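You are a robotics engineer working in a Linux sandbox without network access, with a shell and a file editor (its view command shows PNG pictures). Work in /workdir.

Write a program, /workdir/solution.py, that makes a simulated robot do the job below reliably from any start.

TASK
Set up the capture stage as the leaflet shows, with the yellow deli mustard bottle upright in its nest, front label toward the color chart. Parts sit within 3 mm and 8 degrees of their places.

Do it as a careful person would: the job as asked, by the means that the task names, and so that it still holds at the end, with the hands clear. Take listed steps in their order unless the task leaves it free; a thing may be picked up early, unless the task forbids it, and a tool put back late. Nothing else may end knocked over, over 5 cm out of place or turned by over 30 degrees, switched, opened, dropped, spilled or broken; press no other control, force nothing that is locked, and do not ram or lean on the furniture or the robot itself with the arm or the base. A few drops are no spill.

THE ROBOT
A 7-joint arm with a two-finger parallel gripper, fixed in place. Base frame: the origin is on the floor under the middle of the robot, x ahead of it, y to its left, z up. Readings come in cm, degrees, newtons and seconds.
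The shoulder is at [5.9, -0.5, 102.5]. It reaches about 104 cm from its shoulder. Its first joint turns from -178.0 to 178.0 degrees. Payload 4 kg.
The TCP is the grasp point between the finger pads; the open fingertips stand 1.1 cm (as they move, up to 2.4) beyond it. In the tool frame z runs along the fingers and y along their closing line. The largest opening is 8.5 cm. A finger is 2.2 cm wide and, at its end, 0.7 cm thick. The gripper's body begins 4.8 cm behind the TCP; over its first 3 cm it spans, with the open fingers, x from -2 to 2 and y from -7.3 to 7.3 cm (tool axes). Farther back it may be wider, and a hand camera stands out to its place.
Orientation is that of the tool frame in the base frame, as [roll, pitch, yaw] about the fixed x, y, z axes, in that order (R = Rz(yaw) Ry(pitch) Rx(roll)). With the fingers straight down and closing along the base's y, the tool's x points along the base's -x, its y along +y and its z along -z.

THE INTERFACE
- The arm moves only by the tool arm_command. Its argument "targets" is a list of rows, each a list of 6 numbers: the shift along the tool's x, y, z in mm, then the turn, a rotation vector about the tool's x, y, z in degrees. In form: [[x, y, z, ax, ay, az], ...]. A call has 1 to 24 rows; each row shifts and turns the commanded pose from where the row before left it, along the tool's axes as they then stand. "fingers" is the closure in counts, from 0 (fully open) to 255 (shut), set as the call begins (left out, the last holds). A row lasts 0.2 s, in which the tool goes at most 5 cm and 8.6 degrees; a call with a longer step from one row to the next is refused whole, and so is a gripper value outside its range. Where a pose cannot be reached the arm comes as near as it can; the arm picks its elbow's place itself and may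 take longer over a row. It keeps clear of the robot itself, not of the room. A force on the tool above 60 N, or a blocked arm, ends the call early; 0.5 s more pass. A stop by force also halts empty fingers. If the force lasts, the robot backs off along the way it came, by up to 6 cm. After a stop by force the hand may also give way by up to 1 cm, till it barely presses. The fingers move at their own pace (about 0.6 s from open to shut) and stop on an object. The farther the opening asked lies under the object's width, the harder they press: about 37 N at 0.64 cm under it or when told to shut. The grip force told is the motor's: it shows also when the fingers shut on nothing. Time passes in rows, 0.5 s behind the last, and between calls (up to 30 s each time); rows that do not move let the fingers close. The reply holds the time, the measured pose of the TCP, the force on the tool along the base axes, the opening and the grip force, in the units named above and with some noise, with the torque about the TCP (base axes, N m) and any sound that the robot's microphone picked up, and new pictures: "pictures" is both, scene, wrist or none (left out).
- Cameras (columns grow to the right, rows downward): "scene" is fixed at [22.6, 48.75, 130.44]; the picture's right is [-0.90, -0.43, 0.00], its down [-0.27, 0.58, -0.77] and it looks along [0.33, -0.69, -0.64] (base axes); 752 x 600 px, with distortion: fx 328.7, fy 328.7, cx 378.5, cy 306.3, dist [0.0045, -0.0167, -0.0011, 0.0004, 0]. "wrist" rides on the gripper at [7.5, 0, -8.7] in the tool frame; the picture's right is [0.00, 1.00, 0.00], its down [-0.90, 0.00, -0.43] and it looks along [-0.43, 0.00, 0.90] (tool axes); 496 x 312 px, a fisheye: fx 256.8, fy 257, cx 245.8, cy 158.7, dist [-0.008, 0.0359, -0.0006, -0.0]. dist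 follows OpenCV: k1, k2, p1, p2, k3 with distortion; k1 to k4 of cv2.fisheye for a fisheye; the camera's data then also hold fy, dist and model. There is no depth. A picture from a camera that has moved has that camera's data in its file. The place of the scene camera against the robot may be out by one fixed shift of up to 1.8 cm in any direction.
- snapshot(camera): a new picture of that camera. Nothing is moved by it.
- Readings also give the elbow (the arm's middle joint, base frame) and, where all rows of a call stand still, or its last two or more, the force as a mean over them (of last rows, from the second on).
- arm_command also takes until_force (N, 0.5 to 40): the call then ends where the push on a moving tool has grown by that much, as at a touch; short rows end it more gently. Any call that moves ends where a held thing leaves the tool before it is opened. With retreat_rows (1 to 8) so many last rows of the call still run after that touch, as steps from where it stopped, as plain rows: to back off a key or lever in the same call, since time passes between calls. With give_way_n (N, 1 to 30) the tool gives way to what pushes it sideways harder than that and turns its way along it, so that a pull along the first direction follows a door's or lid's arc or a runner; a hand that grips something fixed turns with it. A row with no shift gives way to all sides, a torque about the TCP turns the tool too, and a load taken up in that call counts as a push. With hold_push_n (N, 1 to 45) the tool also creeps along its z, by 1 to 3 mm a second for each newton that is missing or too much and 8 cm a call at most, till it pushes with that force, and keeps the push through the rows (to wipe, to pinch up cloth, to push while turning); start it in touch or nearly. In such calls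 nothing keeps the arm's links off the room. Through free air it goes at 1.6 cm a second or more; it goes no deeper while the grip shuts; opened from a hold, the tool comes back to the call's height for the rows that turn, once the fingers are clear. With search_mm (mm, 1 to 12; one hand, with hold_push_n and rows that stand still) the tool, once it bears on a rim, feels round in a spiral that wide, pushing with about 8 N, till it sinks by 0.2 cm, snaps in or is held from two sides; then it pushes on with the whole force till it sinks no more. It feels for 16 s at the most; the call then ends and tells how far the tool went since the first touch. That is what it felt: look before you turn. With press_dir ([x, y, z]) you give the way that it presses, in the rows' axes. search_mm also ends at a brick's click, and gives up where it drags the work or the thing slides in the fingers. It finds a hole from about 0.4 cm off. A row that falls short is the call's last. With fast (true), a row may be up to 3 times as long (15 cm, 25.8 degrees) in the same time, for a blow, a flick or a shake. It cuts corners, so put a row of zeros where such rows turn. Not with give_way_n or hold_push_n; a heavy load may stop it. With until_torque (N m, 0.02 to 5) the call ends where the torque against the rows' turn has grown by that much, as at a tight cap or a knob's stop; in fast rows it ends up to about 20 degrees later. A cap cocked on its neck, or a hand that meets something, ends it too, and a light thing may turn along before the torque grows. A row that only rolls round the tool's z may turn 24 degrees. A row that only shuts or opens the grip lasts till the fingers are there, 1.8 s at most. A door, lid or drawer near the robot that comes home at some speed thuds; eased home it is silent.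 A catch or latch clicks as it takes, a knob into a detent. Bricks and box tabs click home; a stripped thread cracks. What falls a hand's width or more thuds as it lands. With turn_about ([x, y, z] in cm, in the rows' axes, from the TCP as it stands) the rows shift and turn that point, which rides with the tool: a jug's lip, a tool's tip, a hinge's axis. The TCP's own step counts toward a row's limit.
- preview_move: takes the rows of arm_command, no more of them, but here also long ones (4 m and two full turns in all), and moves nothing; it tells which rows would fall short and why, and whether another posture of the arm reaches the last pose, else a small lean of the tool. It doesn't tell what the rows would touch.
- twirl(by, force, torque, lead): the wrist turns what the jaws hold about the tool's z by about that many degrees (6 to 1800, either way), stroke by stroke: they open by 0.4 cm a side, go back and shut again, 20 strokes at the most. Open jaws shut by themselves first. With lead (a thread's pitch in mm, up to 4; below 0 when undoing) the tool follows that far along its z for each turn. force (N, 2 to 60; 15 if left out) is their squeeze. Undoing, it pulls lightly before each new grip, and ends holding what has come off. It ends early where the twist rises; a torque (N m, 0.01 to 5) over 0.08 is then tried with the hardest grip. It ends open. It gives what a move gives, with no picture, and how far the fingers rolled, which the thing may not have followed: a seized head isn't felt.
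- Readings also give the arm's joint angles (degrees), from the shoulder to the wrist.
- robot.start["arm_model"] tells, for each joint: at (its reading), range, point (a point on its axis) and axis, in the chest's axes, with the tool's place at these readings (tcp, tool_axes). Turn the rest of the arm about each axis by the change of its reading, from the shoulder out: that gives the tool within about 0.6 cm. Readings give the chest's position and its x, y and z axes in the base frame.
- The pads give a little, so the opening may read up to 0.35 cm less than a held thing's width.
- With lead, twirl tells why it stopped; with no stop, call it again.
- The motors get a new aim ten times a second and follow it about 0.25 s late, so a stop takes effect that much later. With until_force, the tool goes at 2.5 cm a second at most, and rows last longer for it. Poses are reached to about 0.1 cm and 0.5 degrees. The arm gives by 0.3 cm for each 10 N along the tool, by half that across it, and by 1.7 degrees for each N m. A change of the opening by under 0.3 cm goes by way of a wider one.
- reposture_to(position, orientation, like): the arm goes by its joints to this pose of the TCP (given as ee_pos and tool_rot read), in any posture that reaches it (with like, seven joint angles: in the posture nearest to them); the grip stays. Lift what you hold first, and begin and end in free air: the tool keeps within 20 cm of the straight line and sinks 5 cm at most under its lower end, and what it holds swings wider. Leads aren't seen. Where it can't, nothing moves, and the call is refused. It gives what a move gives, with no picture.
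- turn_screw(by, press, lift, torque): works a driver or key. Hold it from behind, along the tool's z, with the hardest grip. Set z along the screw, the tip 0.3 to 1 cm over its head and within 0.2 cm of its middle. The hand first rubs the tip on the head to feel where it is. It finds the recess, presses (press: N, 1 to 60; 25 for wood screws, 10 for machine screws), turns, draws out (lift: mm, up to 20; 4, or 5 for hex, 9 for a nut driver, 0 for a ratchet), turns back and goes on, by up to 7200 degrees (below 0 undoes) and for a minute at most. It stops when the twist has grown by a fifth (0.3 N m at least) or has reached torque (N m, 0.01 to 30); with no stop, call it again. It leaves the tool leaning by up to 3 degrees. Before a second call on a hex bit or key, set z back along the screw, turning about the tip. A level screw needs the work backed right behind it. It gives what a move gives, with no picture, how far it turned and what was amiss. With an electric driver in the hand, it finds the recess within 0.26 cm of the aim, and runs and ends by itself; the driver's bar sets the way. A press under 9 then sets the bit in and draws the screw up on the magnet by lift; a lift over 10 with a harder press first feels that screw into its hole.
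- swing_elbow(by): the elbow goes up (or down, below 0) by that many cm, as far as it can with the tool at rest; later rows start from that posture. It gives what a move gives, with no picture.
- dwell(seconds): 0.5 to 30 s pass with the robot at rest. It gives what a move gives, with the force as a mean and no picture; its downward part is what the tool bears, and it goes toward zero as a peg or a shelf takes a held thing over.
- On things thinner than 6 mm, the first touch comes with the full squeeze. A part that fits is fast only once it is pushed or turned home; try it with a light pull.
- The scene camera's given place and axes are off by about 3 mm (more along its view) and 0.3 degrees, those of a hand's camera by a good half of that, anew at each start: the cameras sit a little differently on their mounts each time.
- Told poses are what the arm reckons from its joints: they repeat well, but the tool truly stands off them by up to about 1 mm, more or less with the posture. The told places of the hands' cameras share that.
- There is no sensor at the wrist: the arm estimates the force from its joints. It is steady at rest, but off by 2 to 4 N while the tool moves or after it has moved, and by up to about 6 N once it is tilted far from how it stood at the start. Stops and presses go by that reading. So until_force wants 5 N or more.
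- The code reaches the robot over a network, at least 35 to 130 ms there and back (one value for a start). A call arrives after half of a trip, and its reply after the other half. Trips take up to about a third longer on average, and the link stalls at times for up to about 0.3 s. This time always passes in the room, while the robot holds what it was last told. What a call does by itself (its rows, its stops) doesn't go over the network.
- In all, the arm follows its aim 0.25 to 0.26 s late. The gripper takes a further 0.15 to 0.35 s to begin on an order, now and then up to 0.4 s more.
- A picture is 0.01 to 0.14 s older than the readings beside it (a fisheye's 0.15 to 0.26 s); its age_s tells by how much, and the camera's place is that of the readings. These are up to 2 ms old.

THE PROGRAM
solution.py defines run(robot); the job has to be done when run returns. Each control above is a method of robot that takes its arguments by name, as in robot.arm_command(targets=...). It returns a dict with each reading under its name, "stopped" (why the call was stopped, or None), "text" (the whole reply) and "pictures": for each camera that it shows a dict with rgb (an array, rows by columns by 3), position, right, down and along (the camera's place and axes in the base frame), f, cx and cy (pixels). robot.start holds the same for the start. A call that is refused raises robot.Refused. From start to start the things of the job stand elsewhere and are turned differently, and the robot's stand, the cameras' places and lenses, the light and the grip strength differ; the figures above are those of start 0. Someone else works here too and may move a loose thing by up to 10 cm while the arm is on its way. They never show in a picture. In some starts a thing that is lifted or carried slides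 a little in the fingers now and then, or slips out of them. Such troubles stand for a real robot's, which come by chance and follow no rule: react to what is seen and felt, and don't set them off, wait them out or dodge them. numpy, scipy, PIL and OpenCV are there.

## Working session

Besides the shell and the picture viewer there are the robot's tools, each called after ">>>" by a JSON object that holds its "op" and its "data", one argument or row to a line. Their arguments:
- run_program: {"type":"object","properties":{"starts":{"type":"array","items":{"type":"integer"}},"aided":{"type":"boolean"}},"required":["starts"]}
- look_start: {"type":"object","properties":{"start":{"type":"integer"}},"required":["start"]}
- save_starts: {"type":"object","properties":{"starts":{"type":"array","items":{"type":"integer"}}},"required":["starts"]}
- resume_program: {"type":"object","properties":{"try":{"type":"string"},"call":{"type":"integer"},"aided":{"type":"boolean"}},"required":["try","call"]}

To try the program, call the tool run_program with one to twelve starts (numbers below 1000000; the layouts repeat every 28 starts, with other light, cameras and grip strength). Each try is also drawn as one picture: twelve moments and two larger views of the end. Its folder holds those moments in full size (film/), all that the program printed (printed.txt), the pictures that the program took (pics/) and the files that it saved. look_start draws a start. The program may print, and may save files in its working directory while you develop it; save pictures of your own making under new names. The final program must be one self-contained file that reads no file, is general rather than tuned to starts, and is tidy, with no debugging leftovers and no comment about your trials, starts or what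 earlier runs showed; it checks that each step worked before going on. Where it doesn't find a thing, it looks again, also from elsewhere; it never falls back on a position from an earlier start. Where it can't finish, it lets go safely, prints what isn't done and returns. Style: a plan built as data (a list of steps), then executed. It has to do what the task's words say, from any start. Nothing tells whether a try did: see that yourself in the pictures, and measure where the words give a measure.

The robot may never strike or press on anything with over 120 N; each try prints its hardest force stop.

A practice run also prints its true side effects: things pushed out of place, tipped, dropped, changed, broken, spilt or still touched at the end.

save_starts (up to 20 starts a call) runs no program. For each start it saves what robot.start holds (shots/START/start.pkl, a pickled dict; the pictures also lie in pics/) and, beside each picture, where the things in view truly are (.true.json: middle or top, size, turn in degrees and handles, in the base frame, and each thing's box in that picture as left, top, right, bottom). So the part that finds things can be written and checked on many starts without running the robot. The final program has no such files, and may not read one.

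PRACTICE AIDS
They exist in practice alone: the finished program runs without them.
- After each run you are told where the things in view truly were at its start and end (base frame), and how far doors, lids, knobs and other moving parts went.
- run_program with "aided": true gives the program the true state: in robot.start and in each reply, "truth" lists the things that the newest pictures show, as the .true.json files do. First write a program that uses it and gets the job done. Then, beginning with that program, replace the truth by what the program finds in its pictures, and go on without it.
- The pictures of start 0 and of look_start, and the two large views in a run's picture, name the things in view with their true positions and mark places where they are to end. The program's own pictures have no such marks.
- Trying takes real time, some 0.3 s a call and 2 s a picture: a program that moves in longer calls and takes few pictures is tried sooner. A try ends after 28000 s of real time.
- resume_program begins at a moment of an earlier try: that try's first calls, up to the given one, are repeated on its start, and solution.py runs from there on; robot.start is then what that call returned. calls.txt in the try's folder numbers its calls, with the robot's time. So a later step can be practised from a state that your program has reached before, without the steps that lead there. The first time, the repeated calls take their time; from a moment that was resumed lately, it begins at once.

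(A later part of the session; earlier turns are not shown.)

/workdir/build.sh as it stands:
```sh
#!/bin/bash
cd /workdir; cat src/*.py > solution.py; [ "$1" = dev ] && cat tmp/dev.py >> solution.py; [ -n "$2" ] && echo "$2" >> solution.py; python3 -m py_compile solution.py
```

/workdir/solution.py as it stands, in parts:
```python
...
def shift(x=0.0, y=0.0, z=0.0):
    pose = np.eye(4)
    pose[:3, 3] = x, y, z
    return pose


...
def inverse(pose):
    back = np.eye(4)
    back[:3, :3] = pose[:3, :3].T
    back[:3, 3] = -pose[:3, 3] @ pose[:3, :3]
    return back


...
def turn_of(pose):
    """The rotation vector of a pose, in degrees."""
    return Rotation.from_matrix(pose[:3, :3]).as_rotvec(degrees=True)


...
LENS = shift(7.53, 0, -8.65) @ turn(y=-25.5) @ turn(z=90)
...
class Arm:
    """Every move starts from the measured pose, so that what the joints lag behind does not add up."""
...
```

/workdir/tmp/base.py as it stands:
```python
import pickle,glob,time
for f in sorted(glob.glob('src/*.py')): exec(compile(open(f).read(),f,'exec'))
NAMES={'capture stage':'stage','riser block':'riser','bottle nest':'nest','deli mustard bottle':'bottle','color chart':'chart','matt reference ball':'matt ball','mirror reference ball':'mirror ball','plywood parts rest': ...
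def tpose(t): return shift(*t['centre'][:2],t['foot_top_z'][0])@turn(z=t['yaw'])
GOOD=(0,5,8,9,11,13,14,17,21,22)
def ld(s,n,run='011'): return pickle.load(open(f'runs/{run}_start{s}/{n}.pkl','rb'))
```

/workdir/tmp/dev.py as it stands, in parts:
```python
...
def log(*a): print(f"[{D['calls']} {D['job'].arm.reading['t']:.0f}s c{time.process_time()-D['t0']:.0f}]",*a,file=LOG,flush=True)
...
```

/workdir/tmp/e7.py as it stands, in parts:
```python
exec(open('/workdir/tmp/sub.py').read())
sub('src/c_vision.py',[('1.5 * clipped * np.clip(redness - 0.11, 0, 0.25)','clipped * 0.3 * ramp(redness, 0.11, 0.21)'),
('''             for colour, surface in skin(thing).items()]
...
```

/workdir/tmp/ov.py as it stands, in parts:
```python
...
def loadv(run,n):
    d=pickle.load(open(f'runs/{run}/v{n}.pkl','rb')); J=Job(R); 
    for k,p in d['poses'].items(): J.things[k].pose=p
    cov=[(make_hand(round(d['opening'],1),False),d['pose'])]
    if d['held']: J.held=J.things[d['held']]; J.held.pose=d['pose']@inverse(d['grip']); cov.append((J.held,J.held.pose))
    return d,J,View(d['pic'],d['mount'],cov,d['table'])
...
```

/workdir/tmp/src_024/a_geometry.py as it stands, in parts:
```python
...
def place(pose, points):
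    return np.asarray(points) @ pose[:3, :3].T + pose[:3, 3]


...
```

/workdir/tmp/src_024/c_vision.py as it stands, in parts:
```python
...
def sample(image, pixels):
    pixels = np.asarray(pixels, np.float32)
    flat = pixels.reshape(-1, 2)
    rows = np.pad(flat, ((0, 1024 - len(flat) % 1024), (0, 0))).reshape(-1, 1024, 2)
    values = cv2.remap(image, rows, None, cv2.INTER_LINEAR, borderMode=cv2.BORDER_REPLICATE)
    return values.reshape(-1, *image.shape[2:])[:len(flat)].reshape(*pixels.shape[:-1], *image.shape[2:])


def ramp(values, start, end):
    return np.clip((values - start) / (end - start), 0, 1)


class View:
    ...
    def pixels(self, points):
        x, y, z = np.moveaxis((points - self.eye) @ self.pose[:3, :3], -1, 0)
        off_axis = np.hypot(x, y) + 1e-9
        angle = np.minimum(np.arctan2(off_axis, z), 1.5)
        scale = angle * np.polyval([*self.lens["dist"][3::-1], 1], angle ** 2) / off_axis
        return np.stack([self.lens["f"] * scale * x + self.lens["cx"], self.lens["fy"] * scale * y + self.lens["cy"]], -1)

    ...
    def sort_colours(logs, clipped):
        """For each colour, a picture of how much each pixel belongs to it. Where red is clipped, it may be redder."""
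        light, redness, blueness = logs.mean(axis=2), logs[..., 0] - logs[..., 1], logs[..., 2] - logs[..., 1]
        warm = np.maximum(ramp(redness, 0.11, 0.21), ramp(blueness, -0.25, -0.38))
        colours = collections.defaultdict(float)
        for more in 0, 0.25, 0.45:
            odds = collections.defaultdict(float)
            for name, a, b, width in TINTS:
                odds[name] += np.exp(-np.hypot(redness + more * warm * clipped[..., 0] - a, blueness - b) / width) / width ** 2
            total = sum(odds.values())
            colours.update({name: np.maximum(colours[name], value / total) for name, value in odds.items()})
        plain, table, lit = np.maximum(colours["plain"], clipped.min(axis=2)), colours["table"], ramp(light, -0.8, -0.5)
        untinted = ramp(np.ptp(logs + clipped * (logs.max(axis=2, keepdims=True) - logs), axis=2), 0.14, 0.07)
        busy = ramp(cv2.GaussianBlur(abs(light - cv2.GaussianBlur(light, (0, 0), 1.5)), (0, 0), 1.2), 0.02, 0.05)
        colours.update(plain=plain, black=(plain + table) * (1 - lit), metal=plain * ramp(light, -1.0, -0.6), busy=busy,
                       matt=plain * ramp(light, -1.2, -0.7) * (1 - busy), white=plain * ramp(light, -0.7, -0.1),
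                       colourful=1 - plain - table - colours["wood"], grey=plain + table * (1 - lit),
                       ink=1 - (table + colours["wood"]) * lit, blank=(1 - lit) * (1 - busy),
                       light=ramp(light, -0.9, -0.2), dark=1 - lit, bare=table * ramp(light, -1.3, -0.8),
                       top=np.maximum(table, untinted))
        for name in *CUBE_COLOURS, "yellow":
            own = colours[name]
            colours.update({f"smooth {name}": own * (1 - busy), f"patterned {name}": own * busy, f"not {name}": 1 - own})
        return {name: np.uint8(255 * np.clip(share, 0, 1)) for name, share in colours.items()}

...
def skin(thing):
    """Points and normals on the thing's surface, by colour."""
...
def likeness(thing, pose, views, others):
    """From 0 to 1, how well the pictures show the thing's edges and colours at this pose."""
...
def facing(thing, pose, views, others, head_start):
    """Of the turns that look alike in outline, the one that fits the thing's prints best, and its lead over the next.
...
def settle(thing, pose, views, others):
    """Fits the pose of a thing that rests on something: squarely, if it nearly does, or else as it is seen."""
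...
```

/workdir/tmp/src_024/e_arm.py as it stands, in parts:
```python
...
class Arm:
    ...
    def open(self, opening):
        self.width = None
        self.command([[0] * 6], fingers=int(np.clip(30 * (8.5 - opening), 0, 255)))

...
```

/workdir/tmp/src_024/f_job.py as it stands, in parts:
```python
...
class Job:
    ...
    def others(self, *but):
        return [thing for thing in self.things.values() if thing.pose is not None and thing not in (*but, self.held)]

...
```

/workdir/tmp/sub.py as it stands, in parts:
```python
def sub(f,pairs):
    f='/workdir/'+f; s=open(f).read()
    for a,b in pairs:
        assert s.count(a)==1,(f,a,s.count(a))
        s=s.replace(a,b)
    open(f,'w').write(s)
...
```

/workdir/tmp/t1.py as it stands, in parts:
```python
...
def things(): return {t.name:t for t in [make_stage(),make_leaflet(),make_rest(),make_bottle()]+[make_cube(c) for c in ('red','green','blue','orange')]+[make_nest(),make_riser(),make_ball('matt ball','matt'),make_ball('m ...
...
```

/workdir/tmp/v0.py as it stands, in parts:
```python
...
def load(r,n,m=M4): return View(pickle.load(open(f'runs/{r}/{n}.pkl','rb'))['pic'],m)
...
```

```bash
cd /workdir; ls runs/026_start2 | head -3; grep -v "look \|feel True\|  way" runs/026_start2/log.txt | cut -c1-175 | head -100
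```

```text
calls.txt
film
film.png
[293 517s c1] >> find chart
[293 517s c1] >> inspect chart
[303 544s c16] confirm chart True [50.98 11.36 75.91] like 0.78 lead 0.00 err [-0.06 -0.11 -0.07] yaw 0.3 tilt 110.6/111
[306 563s c19] confirm chart True [50.99 11.37 75.93] like 0.51 lead 0.00 err [-0.05 -0.1  -0.04] yaw 0.1 tilt 110.4/111
[309 570s c28] confirm chart True [51.   11.37 75.94] like 0.48 lead 0.00 err [-0.04 -0.11 -0.05] yaw 0.4 tilt 110.8/111
[311 585s c41] confirm chart True [50.98 11.36 75.97] like 0.64 lead 0.00 err [-0.05 -0.11 -0.04] yaw 0.2 tilt 111.3/111
[311 585s c42] MOVE chart False cost 7.0 w 6.4 roll 157 spin 179->150 lean [ 0.55 -5.18]->[-0.   16.16] [50.98 11.36 75.97] -> [48.17 40.75 74.2 ]
[315 603s c42] confirm chart True [51.06 11.37 75.96] like 0.91 lead 0.00 err [ 0.03 -0.11 -0.04] yaw 0.4 tilt 110.9/111
[320 610s c42]   closed 6.41 29.0
[322 612s c42]   grip True votes 0.82/133 in tool [-1.35  0.02  1.73] err [ 0.04 -0.05 -0.05] yaw -0.2 tilt 115.8/111
[322 612s c42] >> set_down 
[325 619s c42]   grip True votes 0.90/130 in tool [-1.37 -0.    1.74] err [ 0.01 -0.06 -0.15] yaw 0.1 tilt 89.7/85
[331 627s c43] confirm chart True [48.13 40.8  74.2 ] like 0.83 lead 0.00 err [-0.04 -0.07  0.  ] yaw -0.5 tilt 90.0/90
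[334 637s c43] straighten [13.9, -2.0, -9.4, 110.9, 8.4, 44.0, -17.7]
[336 641s c44] confirm chart True [48.04 40.78 74.2 ] like 0.59 lead 0.00 err [-0.14 -0.09  0.  ] yaw -0.4 tilt 90.0/90
[338 648s c49] confirm chart True [48.05 40.8  74.2 ] like 0.03 lead 0.00 err [-0.13 -0.07  0.  ] yaw 179.5 tilt 90.0/90
[341 662s c54] confirm chart True [43.71 43.27 74.2 ] like 0.62 lead 0.00 err [-0.12 -0.06  0.  ] yaw 179.5 tilt 90.0/90
[341 662s c54] MOVE chart False cost 5.3 w 6.4 roll 134 spin 150->120 lean [-0. 47.]->[ -0. -43.] [43.71 43.27 74.2 ] -> [46. 42. 74.]
[344 671s c55] confirm chart False [43.71 43.27 74.2 ] like 0.01 lead 0.00 err [-0.12 -0.06  0.  ] yaw 179.5 tilt 90.0/90
[344 671s c55] >> find chart
[344 671s c55] >> inspect chart
[351 688s c62] confirm chart True [43.73 43.25 74.2 ] like 0.63 lead 0.00 err [-0.09 -0.08  0.  ] yaw 179.6 tilt 90.0/90
[353 696s c62] confirm chart True [43.68 43.25 74.2 ] like 0.77 lead 0.00 err [-0.14 -0.08  0.  ] yaw 179.6 tilt 90.0/90
[355 701s c67] confirm chart True [43.71 43.27 74.2 ] like 0.56 lead 0.00 err [-0.12 -0.06  0.  ] yaw 179.6 tilt 90.0/90
[358 714s c68] confirm chart True [43.71 43.27 74.2 ] like 0.67 lead 0.00 err [-0.11 -0.06  0.  ] yaw 179.6 tilt 90.0/90
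[358 714s c68] MOVE chart False cost 5.3 w 6.4 roll 134 spin 151->120 lean [-0. 47.]->[ -0. -43.] [43.71 43.27 74.2 ] -> [46. 42. 74.]
[361 719s c69] confirm chart False [43.71 43.27 74.2 ] like 0.02 lead 0.00 err [-0.11 -0.06  0.  ] yaw 179.6 tilt 90.0/90
[361 719s c69] >> find chart
[361 719s c69] >> inspect chart
[368 736s c76] confirm chart True [43.73 43.25 74.2 ] like 0.58 lead 0.00 err [-0.1  -0.08  0.  ] yaw 179.6 tilt 90.0/90
[370 744s c77] confirm chart True [43.71 43.26 74.2 ] like 0.61 lead 0.00 err [-0.12 -0.07  0.  ] yaw 179.6 tilt 90.0/90
[372 750s c82] confirm chart True [48.07 40.81 74.2 ] like 0.03 lead 0.00 err [-0.11 -0.06  0.  ] yaw 179.6 tilt 90.0/90
[375 765s c89] confirm chart True [43.72 43.26 74.2 ] like 0.62 lead 0.00 err [-0.11 -0.07  0.  ] yaw 179.6 tilt 90.0/90
[375 765s c89] MOVE chart False cost 5.3 w 6.4 roll 134 spin 151->120 lean [ 0. 47.]->[ -0. -43.] [43.72 43.26 74.2 ] -> [46. 42. 74.]
[378 775s c90] confirm chart False [43.72 43.26 74.2 ] like 0.00 lead 0.00 err [-0.11 -0.07  0.  ] yaw 179.6 tilt 90.0/90
[378 775s c90] >> find chart
[378 775s c90] >> inspect chart
[385 792s c97] confirm chart True [43.74 43.25 74.2 ] like 0.62 lead 0.00 err [-0.08 -0.08  0.  ] yaw 179.5 tilt 90.0/90
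[387 801s c97] confirm chart True [43.7  43.24 74.2 ] like 0.75 lead 0.00 err [-0.12 -0.08  0.  ] yaw 179.6 tilt 90.0/90
[389 806s c102] confirm chart True [43.71 43.26 74.2 ] like 0.55 lead 0.00 err [-0.12 -0.07  0.  ] yaw 179.6 tilt 90.0/90
[392 821s c103] confirm chart True [43.71 43.26 74.2 ] like 0.68 lead 0.00 err [-0.11 -0.07  0.  ] yaw 179.6 tilt 90.0/90
[392 821s c103] MOVE chart False cost 5.3 w 6.4 roll 134 spin 151->120 lean [ 0. 47.]->[ -0. -43.] [43.71 43.26 74.2 ] -> [46. 42. 74.]
[395 826s c104] confirm chart False [43.71 43.26 74.2 ] like 0.00 lead 0.00 err [-0.11 -0.07  0.  ] yaw 179.6 tilt 90.0/90
[395 826s c104] >> find chart
[395 826s c104] >> inspect chart
[402 843s c110] confirm chart True [43.73 43.26 74.2 ] like 0.62 lead 0.00 err [-0.1  -0.07  0.  ] yaw 179.5 tilt 90.0/90
[404 851s c111] confirm chart True [43.71 43.26 74.2 ] like 0.70 lead 0.00 err [-0.11 -0.06  0.  ] yaw 179.6 tilt 90.0/90
[406 856s c116] confirm chart True [43.71 43.27 74.2 ] like 0.51 lead 0.00 err [-0.11 -0.06  0.  ] yaw 179.6 tilt 90.0/90
[409 870s c117] confirm chart True [43.71 43.26 74.2 ] like 0.66 lead 0.00 err [-0.11 -0.07  0.  ] yaw 179.6 tilt 90.0/90
[409 870s c117] MOVE chart False cost 5.3 w 6.4 roll 134 spin 151->120 lean [ 0. 47.]->[ -0. -43.] [43.71 43.26 74.2 ] -> [46. 42. 74.]
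[412 875s c117] confirm chart False [43.71 43.26 74.2 ] like 0.08 lead 0.00 err [-0.11 -0.07  0.  ] yaw 179.6 tilt 90.0/90
[412 875s c117] >> find chart
[412 875s c117] >> inspect chart
[419 892s c124] confirm chart True [43.74 43.25 74.2 ] like 0.59 lead 0.00 err [-0.09 -0.08  0.  ] yaw 179.4 tilt 90.0/90
[421 901s c125] confirm chart False [43.74 43.25 74.2 ] like 0.31 lead 0.00 err [-0.09 -0.08  0.  ] yaw 179.4 tilt 90.0/90
[421 901s c125] >> find chart
[421 901s c125] >> inspect chart
[428 919s c132] confirm chart True [43.73 43.24 74.2 ] like 0.59 lead 0.00 err [-0.1  -0.09  0.  ] yaw 179.6 tilt 90.0/90
[428 919s c132] MOVE chart False cost 5.3 w 6.4 roll 134 spin 151->120 lean [ 0. 47.]->[ -0. -43.] [43.73 43.24 74.2 ] -> [46. 42. 74.]
[431 929s c133] confirm chart False [43.73 43.24 74.2 ] like 0.00 lead 0.00 err [-0.1  -0.09  0.  ] yaw 179.6 tilt 90.0/90
[431 929s c133] >> find chart
[431 929s c133] >> inspect chart
[438 946s c135] confirm chart True [43.73 43.23 74.2 ] like 0.71 lead 0.00 err [-0.09 -0.09  0.  ] yaw 179.6 tilt 90.0/90
[440 950s c137] confirm chart True [48.08 40.79 74.2 ] like 0.03 lead 0.00 err [-0.1  -0.08  0.  ] yaw 179.6 tilt 90.0/90
[442 956s c142] confirm chart False [48.08 40.79 74.2 ] like 0.03 lead 0.00 err [-0.1  -0.08  0.  ] yaw 179.6 tilt 90.0/90
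[442 956s c142] >> find chart
[442 956s c142] >> inspect chart
[449 979s c149] confirm chart True [43.73 43.27 74.2 ] like 0.64 lead 0.00 err [-0.1  -0.06  0.  ] yaw 179.5 tilt 90.0/90
[449 979s c149] MOVE chart False cost 5.3 w 6.4 roll 134 spin 151->120 lean [-0. 47.]->[ -0. -43.] [43.73 43.27 74.2 ] -> [46. 42. 74.]
[452 988s c150] confirm chart False [43.73 43.27 74.2 ] like 0.07 lead 0.00 err [-0.1  -0.06  0.  ] yaw 179.5 tilt 90.0/90
[452 988s c150] >> find chart
[452 988s c150] >> inspect chart
[459 1006s c152] confirm chart True [43.75 43.25 74.2 ] like 0.68 lead 0.00 err [-0.08 -0.08  0.  ] yaw 179.6 tilt 90.0/90
[461 1010s c153] confirm chart True [43.72 43.23 74.2 ] like 0.53 lead 0.00 err [-0.11 -0.1   0.  ] yaw 179.6 tilt 90.0/90
[463 1016s c159] confirm chart False [43.72 43.23 74.2 ] like 0.38 lead 0.00 err [-0.11 -0.1   0.  ] yaw 179.6 tilt 90.0/90
[463 1016s c159] >> find chart
[463 1016s c159] >> inspect chart
[470 1039s c166] confirm chart True [43.72 43.29 74.2 ] like 0.55 lead 0.00 err [-0.11 -0.04  0.  ] yaw 179.5 tilt 90.0/90
[470 1039s c166] MOVE chart False cost 5.3 w 6.4 roll 134 spin 150->120 lean [ 0. 47.]->[ -0. -43.] [43.72 43.29 74.2 ] -> [46. 42. 74.]
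[473 1049s c167] confirm chart False [43.72 43.29 74.2 ] like 0.14 lead 0.00 err [-0.11 -0.04  0.  ] yaw 179.5 tilt 90.0/90
[473 1049s c167] >> find chart
[473 1049s c167] >> inspect chart
[480 1066s c175] confirm chart True [43.74 43.26 74.2 ] like 0.62 lead 0.00 err [-0.08 -0.07 -0.  ] yaw 179.6 tilt 90.0/90
[482 1075s c176] confirm chart True [48.07 40.79 74.2 ] like 0.03 lead 0.00 err [-0.11 -0.09  0.  ] yaw 179.6 tilt 90.0/90
[484 1081s c182] confirm chart False [48.07 40.79 74.2 ] like 0.03 lead 0.00 err [-0.11 -0.09  0.  ] yaw 179.6 tilt 90.0/90
[484 1081s c182] >> find chart
[484 1081s c182] >> inspect chart
[491 1104s c189] confirm chart True [48.09 40.82 74.2 ] like 0.03 lead 0.00 err [-0.09 -0.05 -0.  ] yaw 179.5 tilt 90.0/90
[491 1104s c189] MOVE chart False cost 5.6 w 6.4 roll -136 spin -30->-30 lean [ 0. 47.]->[ -0. -43.] [48.09 40.82 74.2 ] -> [46. 42. 74.]
[495 1118s c190] confirm chart True [43.65 43.33 74.2 ] like 0.97 lead 0.00 err [-0.18 -0.    0.  ] yaw 179.5 tilt 90.0/90
[497 1122s c191] confirm chart False [43.65 43.33 74.2 ] like 0.26 lead 0.00 err [-0.18 -0.    0.  ] yaw 179.5 tilt 90.0/90
[497 1122s c191] >> find chart
[497 1122s c191] >> inspect chart
[504 1137s c199] confirm chart True [43.75 43.28 74.2 ] like 0.61 lead 0.00 err [-0.08 -0.05 -0.  ] yaw 179.6 tilt 90.0/90
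[504 1137s c199] MOVE chart False cost 5.3 w 6.4 roll 134 spin 151->120 lean [ 0. 47.]->[ -0. -43.] [43.75 43.28 74.2 ] -> [46. 42. 74.]
[507 1147s c200] confirm chart False [43.75 43.28 74.2 ] like 0.00 lead 0.00 err [-0.08 -0.05 -0.  ] yaw 179.6 tilt 90.0/90
[507 1147s c200] >> find chart
[507 1147s c200] >> inspect chart
[514 1165s c207] confirm chart True [43.74 43.24 74.2 ] like 0.62 lead 0.00 err [-0.09 -0.08  0.  ] yaw 179.6 tilt 90.0/90
[516 1174s c208] confirm chart True [43.72 43.23 74.2 ] like 0.49 lead 0.00 err [-0.1  -0.09  0.  ] yaw 179.6 tilt 90.0/90
```

```bash
cd /workdir && grep "look " runs/026_start2/log.txt | awk -F'[[ ]' '$2>=300 && $2<=362' | cut -c1-90; python3 tmp/ov.py 026_start2 3:chart 5:chart 7:chart 10:chart 11:chart 12:chart 13:chart 14:chart
```

```text
[303 544s c4] look 3 [53.87 23.89 90.14] J [ 23  58  -8  44   3 103  -8] op 8.51
[306 563s c16] look 4 [47.88 11.64 91.99] J [-15  33 -46  99  26  60 120] op 8.51
[309 570s c19] look 5 [50.27  1.11 88.44] J [-44  50 -41  90  -8  64 115] op 8.51
[311 585s c29] look 6 [41.13 14.16 90.21] J [ 16  16 -28 128  54  37  75] op 8.51
[315 603s c42] look 7 [47.2  11.49 81.63] J [-17  44 -51 112  53  46 114] op 8.05
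[322 612s c42] look 8 [47.26 11.35 78.86] J [-15  47 -48 113  57  43 112] op 6.41
[325 619s c42] look 9 [45.24 42.25 78.16] J [ 16  67 -49  67  27  66  94] op 6.41
[331 627s c42] look 10 [45.36 42.3  81.16] J [ 16  65 -51  66  28  69  93] op 8.08
[336 641s c43] look 11 [43.63 40.36 91.12] J [ 38  33 -16  90  15  47 -20] op 8.08
[338 648s c44] look 12 [44.36 34.57 89.38] J [  33   28    3  107  -38   34 -100] op 8.08
[341 662s c49] look 13 [38.32 44.8  89.52] J [ 50  44 -31  82  50  70  62] op 8.08
[344 671s c54] look 14 [47.   41.38 81.05] J [ 11  81 -58  44  14  88 109] op 8.08
[346 675s c56] look 15 [49.03 41.85 91.04] J [ 25  62 -51  46  33  92 121] op 8.08
[348 678s c56] look 16 [41.38 40.16 90.54] J [ 21  41 -53  94  52  57 107] op 8.08
[351 688s c57] look 17 [50.77 40.16 90.61] J [ 32  54  -9  49  -6  86 -57] op 8.08
[353 696s c62] look 18 [43.14 41.9  91.05] J [ 51  36  -3  83  14  55 -62] op 8.08
[355 701s c63] look 19 [44.66 34.15 89.5 ] J [  30   28    0  107  -35   34 -103] op 8.08
[358 714s c68] look 20 [38.82 44.5  89.36] J [ 48  45 -36  83  53  71  61] op 8.08
[361 719s c68] look 21 [46.95 41.41 81.19] J [ 10  81 -60  45  16  88 108] op 8.08
numpy/_core/fromnumeric.py:3860: RuntimeWarning: Mean of empty slice.
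  return _methods._mean(a, axis=axis, dtype=dtype,
numpy/_core/_methods.py:144: RuntimeWarning: invalid value encountered in scalar divide
  ret = ret.dtype.type(ret / rcount)
```

View /workdir/tmp/a.png

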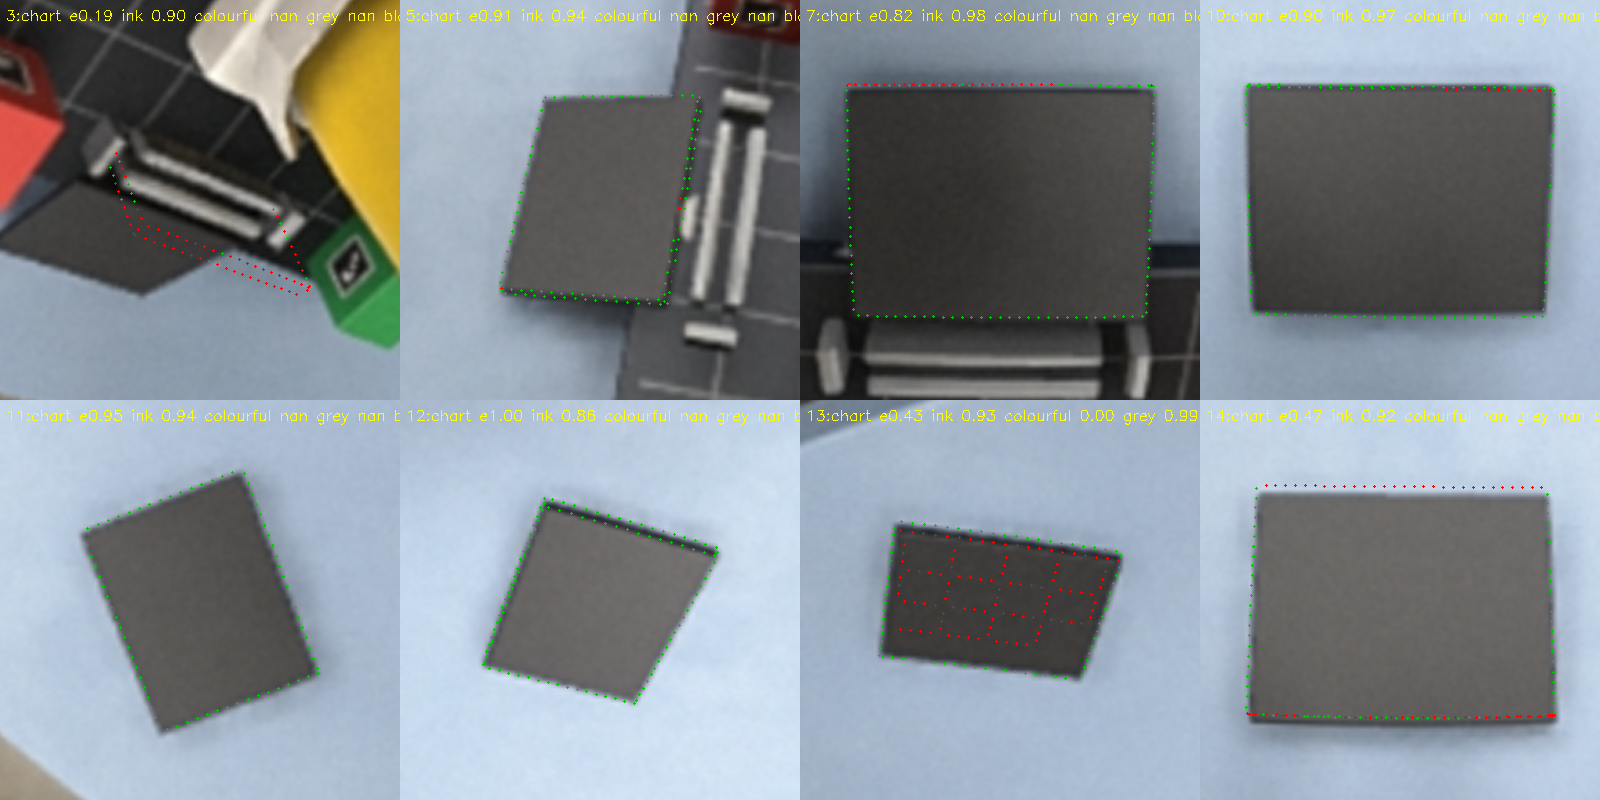

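```bash
cd /workdir && cat tmp/t10.py tmp/t25.py tmp/t26.py; cat > tmp/t34.py <<'E'
# chart likeness at the true lying pose in each view of a resumed run
exec(open('tmp/t9.py').read().split("cases=[]")[0])
run=sys.argv[1]; d,J,v=loadv(run,int(sys.argv[2])); P=J.things['chart'].pose; out=[]
for n in range(int(sys.argv[3]),int(sys.argv[4])):
    d,J,v=loadv(run,n); t=J.things['chart']; o=J.others(t); q=settle(t,P,[v],o); t.pose=P
    pts,nr=skin(t)['blank']; px=v.pixels(place(q,pts)); rgb=sample(v.lens['rgb'].astype(np.float32),px); l=(np.log(rgb+8)-v.table_colour).mean()
    f,lead=facing(t,q,[v],o,0)
    out.append(f"{n}: light {l:.2f} like {likeness(t,q,[v],o):.2f} up {f[2,1]:.0f}")
print('; '.join(out))
E
python3 tmp/t34.py 026_start2 11 10 40
```

```text
# usage: RUN_startN thing n,n,n [local]  -> Survey.best on these views
exec(open('tmp/ov.py').read().split("if __name__")[0])
np.set_printoptions(suppress=True,precision=2,linewidth=200)
for a in sys.argv[1:]:
    run,name,ns,*loc=a.split(':'); L=[loadv(run,n) for n in ns.split(',')]; d,J,_=L[-1]; vs=[l[2] for l in L]
    if loc and loc[0].isdigit(): J=loadv(run,loc[0])[1]
    t=[x for k,x in J.things.items() if k.startswith(name)][0]; T=[l[0]['truth'][t.name] for l in L if t.name in l[0]['truth']]; T=T[-1] if T else None
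    area=WORK_AREA
    if loc and loc[0]=='l': x,y,_=place(t.pose,t.middle); area=((x-16,x+16),(y-16,y+16))
    t0=time.time(); like,p=Survey(vs,Survey([loadv(run,n)[2] for n in range(1,7)]),area).best(t,J.others(t))
    if p is not None and t.prints: p,lead=facing(t,p,vs,J.others(t),0)
    else: lead=0
    print(a,f'like {like:.2f} lead {lead:.2f}',p is not None and (place(p,t.middle),round(heading(p[:,0])),round(angle_between(p[:3,2],UP))),T and (T['centre'],T['yaw'],T['tilt']),f'{time.time()-t0:.1f}s')
# chart: slots against survey.best on the first round
exec(open('tmp/ov.py').read().split("if __name__")[0])
import os
np.set_printoptions(suppress=True,precision=2,linewidth=200)
runs=sorted(sum((glob.glob(f'runs/{r}_start*') for r in sys.argv[3:]),[]))[int(sys.argv[1])::int(sys.argv[2])]
for f in runs:
    run=f.split('/')[1]
    if not os.path.exists(f+'/v7.pkl'): continue
    L=[loadv(run,n) for n in range(1,7)]; vs=[l[2] for l in L]; J=loadv(run,7)[1]; t=J.things['chart']
    Ts=[l[0]['truth']['chart'] for l in L if 'chart' in l[0]['truth']]
    if not Ts: continue
    T=Ts[-1]; t.pose=None
    for k in list(J.things)[6:]: J.things[k].pose=None
    rest=J.things['parts rest'].pose; oth=J.others(t); out=[]
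    if rest is not None:
      for end in (-6,6):
        for a in (0,180):
            p=settle(t,rest@shift(end,0,.9)@turn(z=a),vs,oth); e=np.linalg.norm(place(p,t.middle)-T['centre']); ey=abs(wrap(heading(p[:,0])-T['yaw']))
            out.append(f"{'*' if e<.6 and ey<20 else '~' if e<.6 else ' '}{likeness(t,p,vs,oth):.2f}")
    t0=time.time(); like,p=Survey(vs).best(t,oth); e=np.linalg.norm(place(p,t.middle)-T['centre']) if p is not None else 99
    print(run,out,f'best {like:.2f} err {e:.1f} {time.time()-t0:.0f}s',flush=True)
# the first survey, replayed
exec(open('tmp/ov.py').read().split("if __name__")[0])
import os,resource
np.set_printoptions(suppress=True,precision=1,linewidth=200)
runs=sorted(sum((glob.glob(f'runs/{r}*') for r in sys.argv[3:]),[]))[int(sys.argv[1])::int(sys.argv[2])]
for f in runs:
    run=f.split('/')[1]; L=[loadv(run,n) for n in range(1,7)]; vs=[View(l[0]['pic'],UNCALIBRATED,l[2].covers) for l in L]; J=Job(R); T={}
    for l in L: T.update(l[0]['truth'])
    t0=time.time(); J.search(J.stage,Survey(vs[:1])); J.table=Survey(vs); out=[]
    for t in J.things.values():
        J.search(t,J.table)
        if t.pose is None: out.append(f'{t.name} NONE'); continue
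        lk=likeness(t,t.pose,vs,J.others(t))
        if t.name in T:
            e=np.linalg.norm((place(t.pose,t.middle)-T[t.name]['centre'])[:2]); per=360/max(t.symmetry,1); ey=abs((heading(t.pose[:,0])-T[t.name]['yaw']+per/2)%per-per/2) if t.symmetry else 0
            if t.name=='leaflet': out.append(f'leaflet {lk:.2f} e{e:.1f}')
            elif e>.6 or ey>8 or lk<.55: out.append(f'{t.name} {lk:.2f} e{e:.1f} y{ey:.0f} lead {t.lead:.2f}')
    print(run,out,f'{time.time()-t0:.0f}s',resource.getrusage(0).ru_maxrss//1024,'MB',flush=True)
10: light -0.73 like 0.83 up 1; 11: light -0.61 like 0.59 up 1; 12: light -0.41 like 0.00 up -1; 13: light -0.93 like 0.76 up 1; 14: light -0.44 like 0.04 up -1; 15: light -0.53 like 0.33 up -1; 16: light -0.80 like 0.89 up 1; 17: light -0.60 like 0.56 up 1; 18: light -0.69 like 0.77 up 1; 19: light -0.42 like 0.00 up -1; 20: light -0.89 like 0.78 up 1; 21: light -0.43 like 0.04 up -1; 22: light -0.50 like 0.21 up -1; 23: light -0.80 like 0.90 up 1; 24: light -0.57 like 0.46 up -1; 25: light -0.62 like 0.61 up 1; 26: light -0.48 like 0.08 up -1; 27: light -0.87 like 0.78 up 1; 28: light -0.41 like 0.00 up -1; 29: light -0.52 like 0.27 up -1; 30: light -0.80 like 0.80 up 1; 31: light -0.63 like 0.65 up 1; 32: light -0.69 like 0.75 up 1; 33: light -0.38 like 0.00 up -1; 34: light -0.85 like 0.79 up 1; 35: light -0.41 like 0.01 up -1; 36: light -0.53 like 0.32 up -1; 37: light -0.79 like 0.78 up 1; 38: light -0.64 like 0.65 up 1; 39: light -0.66 like 0.70 up 1
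```

```bash
cd /workdir && python3 - <<'E'
exec(open('tmp/sub.py').read())
sub('src/c_vision.py',[("blank=(1 - lit) * (1 - busy),","blank=np.maximum(1 - lit, plain * ramp(light, -0.05, -0.3)) * (1 - busy),")])
E
python3 tmp/t34.py 026_start2 11 10 40; (python3 tmp/t25.py 0 2 023 024 > tmp/o1.txt &  python3 tmp/t25.py 1 2 023 024 > tmp/o2.txt; wait); cat tmp/o1.txt tmp/o2.txt
```

```text
10: light -0.73 like 0.96 up 1; 11: light -0.61 like 0.94 up 1; 12: light -0.41 like 0.87 up 1; 13: light -0.93 like 0.76 up 1; 14: light -0.44 like 0.95 up 1; 15: light -0.53 like 0.94 up 1; 16: light -0.80 like 0.91 up 1; 17: light -0.60 like 0.94 up 1; 18: light -0.69 like 0.95 up 1; 19: light -0.42 like 0.87 up 1; 20: light -0.89 like 0.78 up 1; 21: light -0.43 like 0.94 up 1; 22: light -0.50 like 0.94 up 1; 23: light -0.80 like 0.91 up 1; 24: light -0.57 like 0.94 up 1; 25: light -0.62 like 0.95 up 1; 26: light -0.48 like 0.87 up 1; 27: light -0.87 like 0.78 up 1; 28: light -0.41 like 0.96 up 1; 29: light -0.52 like 0.94 up 1; 30: light -0.80 like 0.81 up 1; 31: light -0.63 like 0.94 up 1; 32: light -0.69 like 0.95 up 1; 33: light -0.38 like 0.87 up 1; 34: light -0.85 like 0.79 up 1; 35: light -0.41 like 0.94 up 1; 36: light -0.53 like 0.94 up 1; 37: light -0.79 like 0.80 up 1; 38: light -0.64 like 0.95 up 1; 39: light -0.66 like 0.95 up 1
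023_start47 [' 0.00', ' 0.00', '~0.08', '*0.56'] best 0.45 err 1.7 14s
023_start57 [' 0.00', ' 0.00', '~0.04', '*0.54'] best 0.28 err 21.3 14s
023_start59 [' 0.02', ' 0.00', '~0.02', '*0.54'] best 0.52 err 0.1 14s
023_start61 [' 0.10', ' 0.12', '~0.05', '*0.62'] best 0.62 err 0.1 13s
024_start64 [' 0.02', ' 0.00', '~0.02', '*0.65'] best 0.65 err 0.1 14s
024_start76 [' 0.04', ' 0.00', '~0.03', '*0.62'] best 0.54 err 0.3 14s
024_start78 [' 0.10', ' 0.10', '~0.48', '*0.48'] best 0.47 err 0.1 13s
024_start82 [' 0.00', ' 0.10', '~0.44', '*0.41'] best 0.42 err 0.2 13s
023_start56 [' 0.13', ' 0.12', '~0.33', '*0.28'] best 0.34 err 0.0 14s
023_start58 [' 0.11', ' 0.10', '~0.48', '*0.46'] best 0.49 err 0.2 14s
023_start60 [' 0.00', ' 0.09', '~0.09', '*0.72'] best 0.35 err 22.7 14s
023_start62 [' 0.10', ' 0.09', '~0.38', '*0.33'] best 0.42 err 0.6 16s
024_start66 [' 0.01', ' 0.00', '~0.05', '*0.66'] best 0.52 err 0.1 13s
024_start77 [' 0.12', ' 0.00', '~0.51', '*0.45'] best 0.44 err 0.2 14s
024_start79 [' 0.03', ' 0.00', '~0.36', '*0.30'] best 0.34 err 21.8 13s
024_start83 [' 0.10', ' 0.08', '~0.42', '*0.38'] best 0.45 err 0.3 13s
```

```bash
cd /workdir; ./build.sh dev "RESUME=('018_start2',61,'chart')"
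```

```text
(no output)
```

>>> {"op": "resume_program", "data": {
  "try": "018_start2",
  "call": 290,
  "aided": true
}}

```text
start 2: the program ran to its end; ended at 825 s after 156 calls; force stops 0; side effects: none; picture: runs/027_start2/film.png
truly, at the start (base frame, cm): capture stage middle [60.2, 10.9, 75.6], turned -91.0 degrees; riser block middle [50.6, -30.6, 76.0], turned 50.0 degrees; bottle nest middle [49.9, -8.9, 75.5], turned -89.0 degrees; deli mustard bottle middle [68.9, 32.4, 83.7], turned 60.0 degrees; red marker cube middle [43.2, 20.3, 75.5], turned -95.0 degrees; green marker cube middle [51.6, 35.7, 75.5], turned -161.0 degrees; blue marker cube middle [46.4, 7.1, 75.5], turned -155.0 degrees; orange marker cube middle [48.8, 29.5, 75.5], turned -161.0 degrees; matt reference ball middle [45.3, 1.3, 78.9], turned 164.0 degrees; mirror reference ball middle [72.7, -8.4, 78.9], turned 7.0 degrees; color chart middle [61.0, -6.6, 77.4], turned -82.0 degrees; plywood parts rest middle [61.9, -12.5, 75.0], turned -82.0 degrees
truly, at the end (base frame, cm): capture stage middle [60.2, 10.9, 75.6], turned -91.0 degrees; riser block middle [59.7, 10.9, 77.4], turned 90.0 degrees; bottle nest middle [59.7, 10.9, 79.9], turned -90.0 degrees; deli mustard bottle middle [59.9, 10.8, 89.3], turned -91.0 degrees; red marker cube middle [52.5, 18.9, 76.9], turned -91.0 degrees; green marker cube middle [52.3, 3.3, 76.9], turned 179.0 degrees; blue marker cube middle [62.0, 3.1, 76.9], turned 179.0 degrees; orange marker cube middle [62.3, 18.7, 76.9], turned 179.0 degrees; matt reference ball middle [68.2, 18.6, 80.3], turned 178.0 degrees; mirror reference ball middle [68.0, 3.0, 80.3], turned 21.0 degrees; color chart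 middle [52.4, 11.1, 77.9], turned -91.0 degrees; plywood parts rest middle [61.9, -12.5, 75.0], turned -82.0 degrees; capture stage leaflet middle [91.5, 12.2, 87.3], turned -97.0 degrees
chart: it slipped out of the grip
The stage is set up.
```

```bash
cd /workdir; grep -v "look \|feel True\|  way" runs/027_start2/log.txt | cut -c1-175 | head -100
```

```text
[293 517s c1] >> find chart
[293 517s c1] >> inspect chart
[303 543s c14] confirm chart True [50.99 11.35 75.91] like 0.87 lead 0.00 err [-0.05 -0.13 -0.07] yaw 0.3 tilt 110.6/111
[306 562s c15] confirm chart True [51.01 11.34 75.94] like 0.94 lead 0.00 err [-0.03 -0.13 -0.04] yaw 0.1 tilt 110.5/111
[309 567s c16] confirm chart True [51.01 11.35 75.97] like 0.92 lead 0.00 err [-0.03 -0.13 -0.01] yaw 0.3 tilt 110.7/111
[311 572s c17] confirm chart True [50.99 11.36 75.97] like 0.88 lead 0.00 err [-0.04 -0.12 -0.04] yaw 0.2 tilt 111.3/111
[311 572s c17] MOVE chart False cost 7.0 w 6.4 roll 157 spin 179->150 lean [ 0.47 -5.11]->[-0.   16.16] [50.99 11.36 75.97] -> [48.17 40.75 74.2 ]
[315 579s c17] confirm chart True [51.04 11.36 75.95] like 0.93 lead 0.00 err [ 0.   -0.12 -0.03] yaw 0.5 tilt 110.8/111
[320 586s c17]   closed 6.41 29.6
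[322 588s c18]   grip True votes 0.88/122 in tool [-1.33 -0.01  1.75] err [ 0.13 -0.04 -0.02] yaw 0.2 tilt 116.3/111
[322 588s c18] >> set_down 
[325 595s c18]   grip True votes 0.86/134 in tool [-1.32 -0.03  1.76] err [ 0.01 -0.14 -0.18] yaw -0.5 tilt 89.4/84
[331 603s c18] confirm chart True [48.15 40.77 74.2 ] like 0.96 lead 0.00 err [-0.02 -0.08  0.  ] yaw 0.2 tilt 90.0/90
[334 613s c18] straighten [11.8, -1.9, -11.7, 110.8, 8.7, 44.1, -18.3]
[336 617s c18] confirm chart True [48.09 40.77 74.2 ] like 0.95 lead 0.00 err [-0.08 -0.09  0.  ] yaw 0.2 tilt 90.0/90
[338 623s c19] confirm chart True [48.09 40.79 74.2 ] like 0.93 lead 0.00 err [-0.08 -0.07  0.  ] yaw 0.2 tilt 90.0/90
[341 632s c20] confirm chart True [48.09 40.79 74.2 ] like 0.89 lead 0.00 err [-0.08 -0.07  0.  ] yaw 0.2 tilt 90.0/90
[341 632s c20] MOVE chart False cost 5.6 w 6.4 roll -136 spin -30->-30 lean [ 0. 47.]->[ -0. -43.] [48.09 40.79 74.2 ] -> [46. 42. 74.]
[345 643s c20] confirm chart True [48.01 40.87 74.2 ] like 0.97 lead 0.00 err [-0.16  0.01  0.  ] yaw 0.1 tilt 90.0/90
[350 649s c20]   closed 6.41 29.7
[352 652s c20]   grip True votes 1.00/126 in tool [-0.52  0.07  2.34] err [-0.15  0.    0.  ] yaw 0.2 tilt 90.2/90
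[352 652s c20] >> set_down 
[354 656s c20]   grip True votes 1.00/131 in tool [-0.5   0.05  2.44] err [-0.12 -0.06  0.09] yaw -0.3 tilt 0.3/0
[360 664s c21] confirm chart True [45.95 42.04 74.  ] like 0.89 lead 0.00 err [-0.15 -0.06  0.  ] yaw 0.6 tilt 0.0/0
[363 667s c21] confirm chart True [46.04 41.97 74.  ] like 0.70 lead 0.00 err [-0.06 -0.13 -0.  ] yaw 0.2 tilt 0.0/0
[366 676s c22] confirm chart True [46.05 41.98 74.  ] like 0.74 lead 0.45 err [-0.05 -0.12 -0.  ] yaw 0.1 tilt 0.0/0
[366 676s c22] MOVE chart True cost 2.7 w 6.4 roll 89 spin 150->179 lean [ -0. -10.]->[  0. -10.] [46.05 41.98 74.  ] -> [52.22 11.02 75.38]
[370 681s c22] confirm chart True [46.12 41.95 74.  ] like 0.78 lead 0.99 err [ 0.02 -0.15  0.  ] yaw 0.2 tilt 0.0/0
[375 687s c22]   closed 6.41 30.2
[377 690s c22]   grip True votes 0.98/221 in tool [-0.36 -0.01  1.54] err [ 0.06 -0.07  0.02] yaw 0.3 tilt 0.2/0
[378 693s c22] EXC in command Trouble('it slipped out of the grip') t: 692.6 | ee_pos: [46.4, 26.69, 79.47] | tool_rot: [180.0, 0.2, 162.2] | wrist_force: [0.7, 0.0, 0.6] | to
[378 693s c22] >> lower_and_release 
[380 694s c22]   closed 0.0 23.7
[386 709s c22] straighten [6.6, -1.8, -16.6, 110.5, 8.3, 44.3, -18.2]
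[386 709s c22] >> find chart
[386 709s c22] >> inspect chart
[394 725s c25] confirm chart True [48.63 34.25 74.2 ] like 0.80 lead 0.75 err [-0.08 -0.06  0.  ] yaw 0.0 tilt 90.0/90
[394 725s c25] MOVE chart False cost 5.7 w 6.4 roll 139 spin 151->150 lean [-0. 40.]->[ -0. -50.] [48.63 34.25 74.2 ] -> [46. 42. 74.]
[397 732s c26] confirm chart True [48.74 34.19 74.2 ] like 0.45 lead 0.54 err [ 0.04 -0.11  0.  ] yaw 0.4 tilt 90.0/90
[402 739s c26]   closed 6.41 29.5
[404 742s c27]   grip True votes 0.97/200 in tool [-0.31 -0.05  2.33] err [ 0.03 -0.2   0.01] yaw 0.1 tilt 90.1/90
[404 742s c27] >> set_down 
[406 746s c27]   grip True votes 1.00/198 in tool [-0.19 -0.02  2.33] err [-0.1  -0.05  0.07] yaw -0.1 tilt 0.6/0
[412 755s c28] confirm chart True [46.15 41.95 74.  ] like 0.80 lead 0.87 err [ 0.05 -0.05  0.  ] yaw -0.3 tilt 0.0/0
[412 755s c28] MOVE chart True cost 2.7 w 6.4 roll 90 spin 151->179 lean [ -0. -10.]->[  0. -10.] [46.15 41.95 74.  ] -> [52.22 11.02 75.38]
[417 760s c28] confirm chart True [46.15 41.92 74.  ] like 0.82 lead 0.99 err [ 0.05 -0.08 -0.  ] yaw -0.3 tilt 0.0/0
[422 767s c28]   closed 6.41 29.9
[424 769s c28]   grip True votes 0.96/223 in tool [-0.38 -0.04  1.48] err [ 0.07 -0.1  -0.  ] yaw -0.4 tilt 0.4/0
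[427 777s c28]   grip True votes 0.86/221 in tool [-0.38 -0.04  1.48] err [ 0.03 -0.11 -0.05] yaw 0.0 tilt 0.1/0
[427 777s c28]   stage [60.2  10.85 73.98] -90.96
[429 779s c28]   grip True votes 0.86/224 in tool [-0.36 -0.    1.48] err [-0.01 -0.06  0.02] yaw -0.0 tilt 0.1/0
[429 779s c28]   stage [60.19 10.86 73.98] -91.03
[436 787s c29] SITS chart True [0.03 0.2 ] like 0.77 err [-0.   -0.1  -0.02] yaw -0.0 tilt 0.0/0
[439 800s c29] straighten [5.6, -1.7, -17.4, 110.5, 8.1, 44.1, -17.6]
[439 800s c29] >> check_all 
[448 822s c30]   stage [60.04 10.85 73.98] -90.91
[448 822s c31] SITS bottle True [0.25 0.12] like 0.80 err [-0.36  0.06 -0.02] yaw 0.1 tilt 0.0/0
[448 822s c31] SITS matt ball True [0.04 0.  ] like 0.66 err [-0.04 -0.08 -0.01] yaw 0.0 tilt 0.0/0
[448 822s c31] SITS mirror ball True [0.04 0.  ] like 0.77 err [-0.09 -0.07 -0.01] yaw 0.0 tilt 0.0/0
[448 822s c31] SITS orange cube True [0.06 0.1 ] like 0.72 err [-0.14 -0.08 -0.02] yaw 0.1 tilt 0.0/0
[448 822s c31] SITS blue cube True [0.07 0.48] like 0.85 err [-0.09 -0.08 -0.02] yaw 0.1 tilt 0.0/0
[448 822s c31] SITS green cube True [0.04 0.6 ] like 0.85 err [-0.19 -0.12 -0.02] yaw 0.1 tilt 0.0/0
[448 822s c32] SITS red cube True [0.03 0.49] like 0.78 err [-0.14 -0.13 -0.02] yaw 0.1 tilt 0.0/0
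[448 822s c32] SITS chart True [0.03 0.43] like 0.70 err [-0.16 -0.12 -0.02] yaw 0.1 tilt 0.0/0
[449 825s c32] END
```

```bash
cd /workdir; python3 - <<'E'
exec(open('tmp/base.py').read())
np.set_printoptions(suppress=True,precision=2,linewidth=200)
R=[]
for s in range(28):
    d=pickle.load(open(f'shots/{s}/start.pkl','rb')); w=d['pictures']['wrist']
    class r: start=d
    P=Arm(r).pose; told=shift(*w['position']); told[:3,:3]=np.array([w['right'],w['down'],w['along']]).T
    L=inverse(LENS)@inverse(P)@told
    R.append([*d['chest position'],*d['ee_pos'],*L[:3,3],*turn_of(L),w['f'],*w['rgb'].shape[:2],d['opening'],d['joint angles'][6]])
R=np.array(R); print(R.min(0)); print(R.max(0)); print(d.keys())
E
awk 'length>130{print FILENAME":"FNR": "length}' src/*.py; python3 -m pyflakes solution.py 2>&1 | head; python3 -m pycodestyle --version; python3 -m flake8 --version
```

```text
[  -0.02   -0.02  102.45   21.83  -30.11   98.32   -0.08   -0.03   -0.04   -0.12   -0.11   -0.16  256.8   312.    496.      8.5  -160.7 ]
[  0.03   0.02 102.5   53.99  41.06 108.82   0.05   0.1    0.04   0.11   0.14   0.1  256.8  312.   496.     8.53 152.7 ]
dict_keys(['stopped', 'text', 't', 'ee_pos', 'tool_rot', 'wrist_force', 'torque', 'opening', 'grip_force', 'joint angles', 'elbow', 'chest position', 'chest axes', 'pictures', 'arm_model'])
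src/b_things.py:158: 131
src/c_vision.py:104: 137
src/c_vision.py:239: 131
src/d_planning.py:160: 131
src/d_planning.py:171: 141
src/f_job.py:39: 136
src/f_job.py:41: 136
src/f_job.py:145: 131
python3.13: No module named pyflakes
python3.13: No module named pycodestyle
python3.13: No module named flake8
```

```bash
cd /workdir && ./build.sh && python3 - <<'E'
import ast,re,collections
src=open('solution.py').read(); tree=ast.parse(src)
names=collections.Counter(re.findall(r'[A-Za-z_]\w*',src))
defs=set()
for n in ast.walk(tree):
    if isinstance(n,(ast.FunctionDef,ast.ClassDef)): defs.add(n.name)
    elif isinstance(n,ast.Name) and isinstance(n.ctx,ast.Store): defs.add(n.id)
    elif isinstance(n,ast.Attribute) and isinstance(n.ctx,ast.Store): defs.add(n.attr)
    elif isinstance(n,ast.alias): defs.add((n.asname or n.name).split('.')[-1])
    elif isinstance(n,ast.arg): defs.add(n.arg)
print([d for d in defs if names[d]<2])
# unused locals / args per function
for f in ast.walk(tree):
    if isinstance(f,ast.FunctionDef):
        st={n.id for n in ast.walk(f) if isinstance(n,ast.Name) and isinstance(n.ctx,ast.Store)}|{a.arg for a in f.args.args}
        ld={n.id for n in ast.walk(f) if isinstance(n,ast.Name) and isinstance(n.ctx,ast.Load)}
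        u=st-ld-{'_','self'}
        if u: print(f.name,u)
# colours used
for c in 'table plain wood black metal busy matt white colourful grey ink blank light dark bare top'.split(): print(c,len(re.findall(f'"{c}"',src)),end='; ')
print(); print(max(len(l) for l in src.split('\n')), sum(len(l)>120 for l in src.split('\n')), len(src.split('\n')))
E
sed -n 255,268p src/c_vision.py; grep -n "#" solution.py | cut -c1-170 | wc -l
```

```text
['__post_init__', 'run']
candidates {'score'}
table 3; plain 4; wood 4; black 3; metal 2; busy 2; matt 1; white 2; colourful 1; grey 1; ink 2; blank 3; light 4; dark 1; bare 1; top 1; 
141 58 1847
            offsets.append(offset)
            weights.append(weight)
        moved += solve(np.vstack(rows), np.concatenate(offsets), np.concatenate(weights), spread, moved, reach / 4)
        stage.pose, mount = first @ shift(*moved[:3]) @ turn(*moved[3:6]), shift(*moved[6:9]) @ turn(*moved[9:])
        for view in views:
            view.pose = view.told @ mount
    return mount


def edge_votes(thing, pose, view, others):
    """The points of the thing's edges at this pose and, from 0 to 1, how well the view shows each."""
    points, _, offsets, weights = view.marks(thing, pose, 2.5, others)
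    _, single = np.unique(view.pixels(points) // 2.5, axis=0, return_index=True)
    return points[single], (np.minimum(2 * weights, 1) * ramp(abs(offsets), 2, 0.7))[single]
44
```

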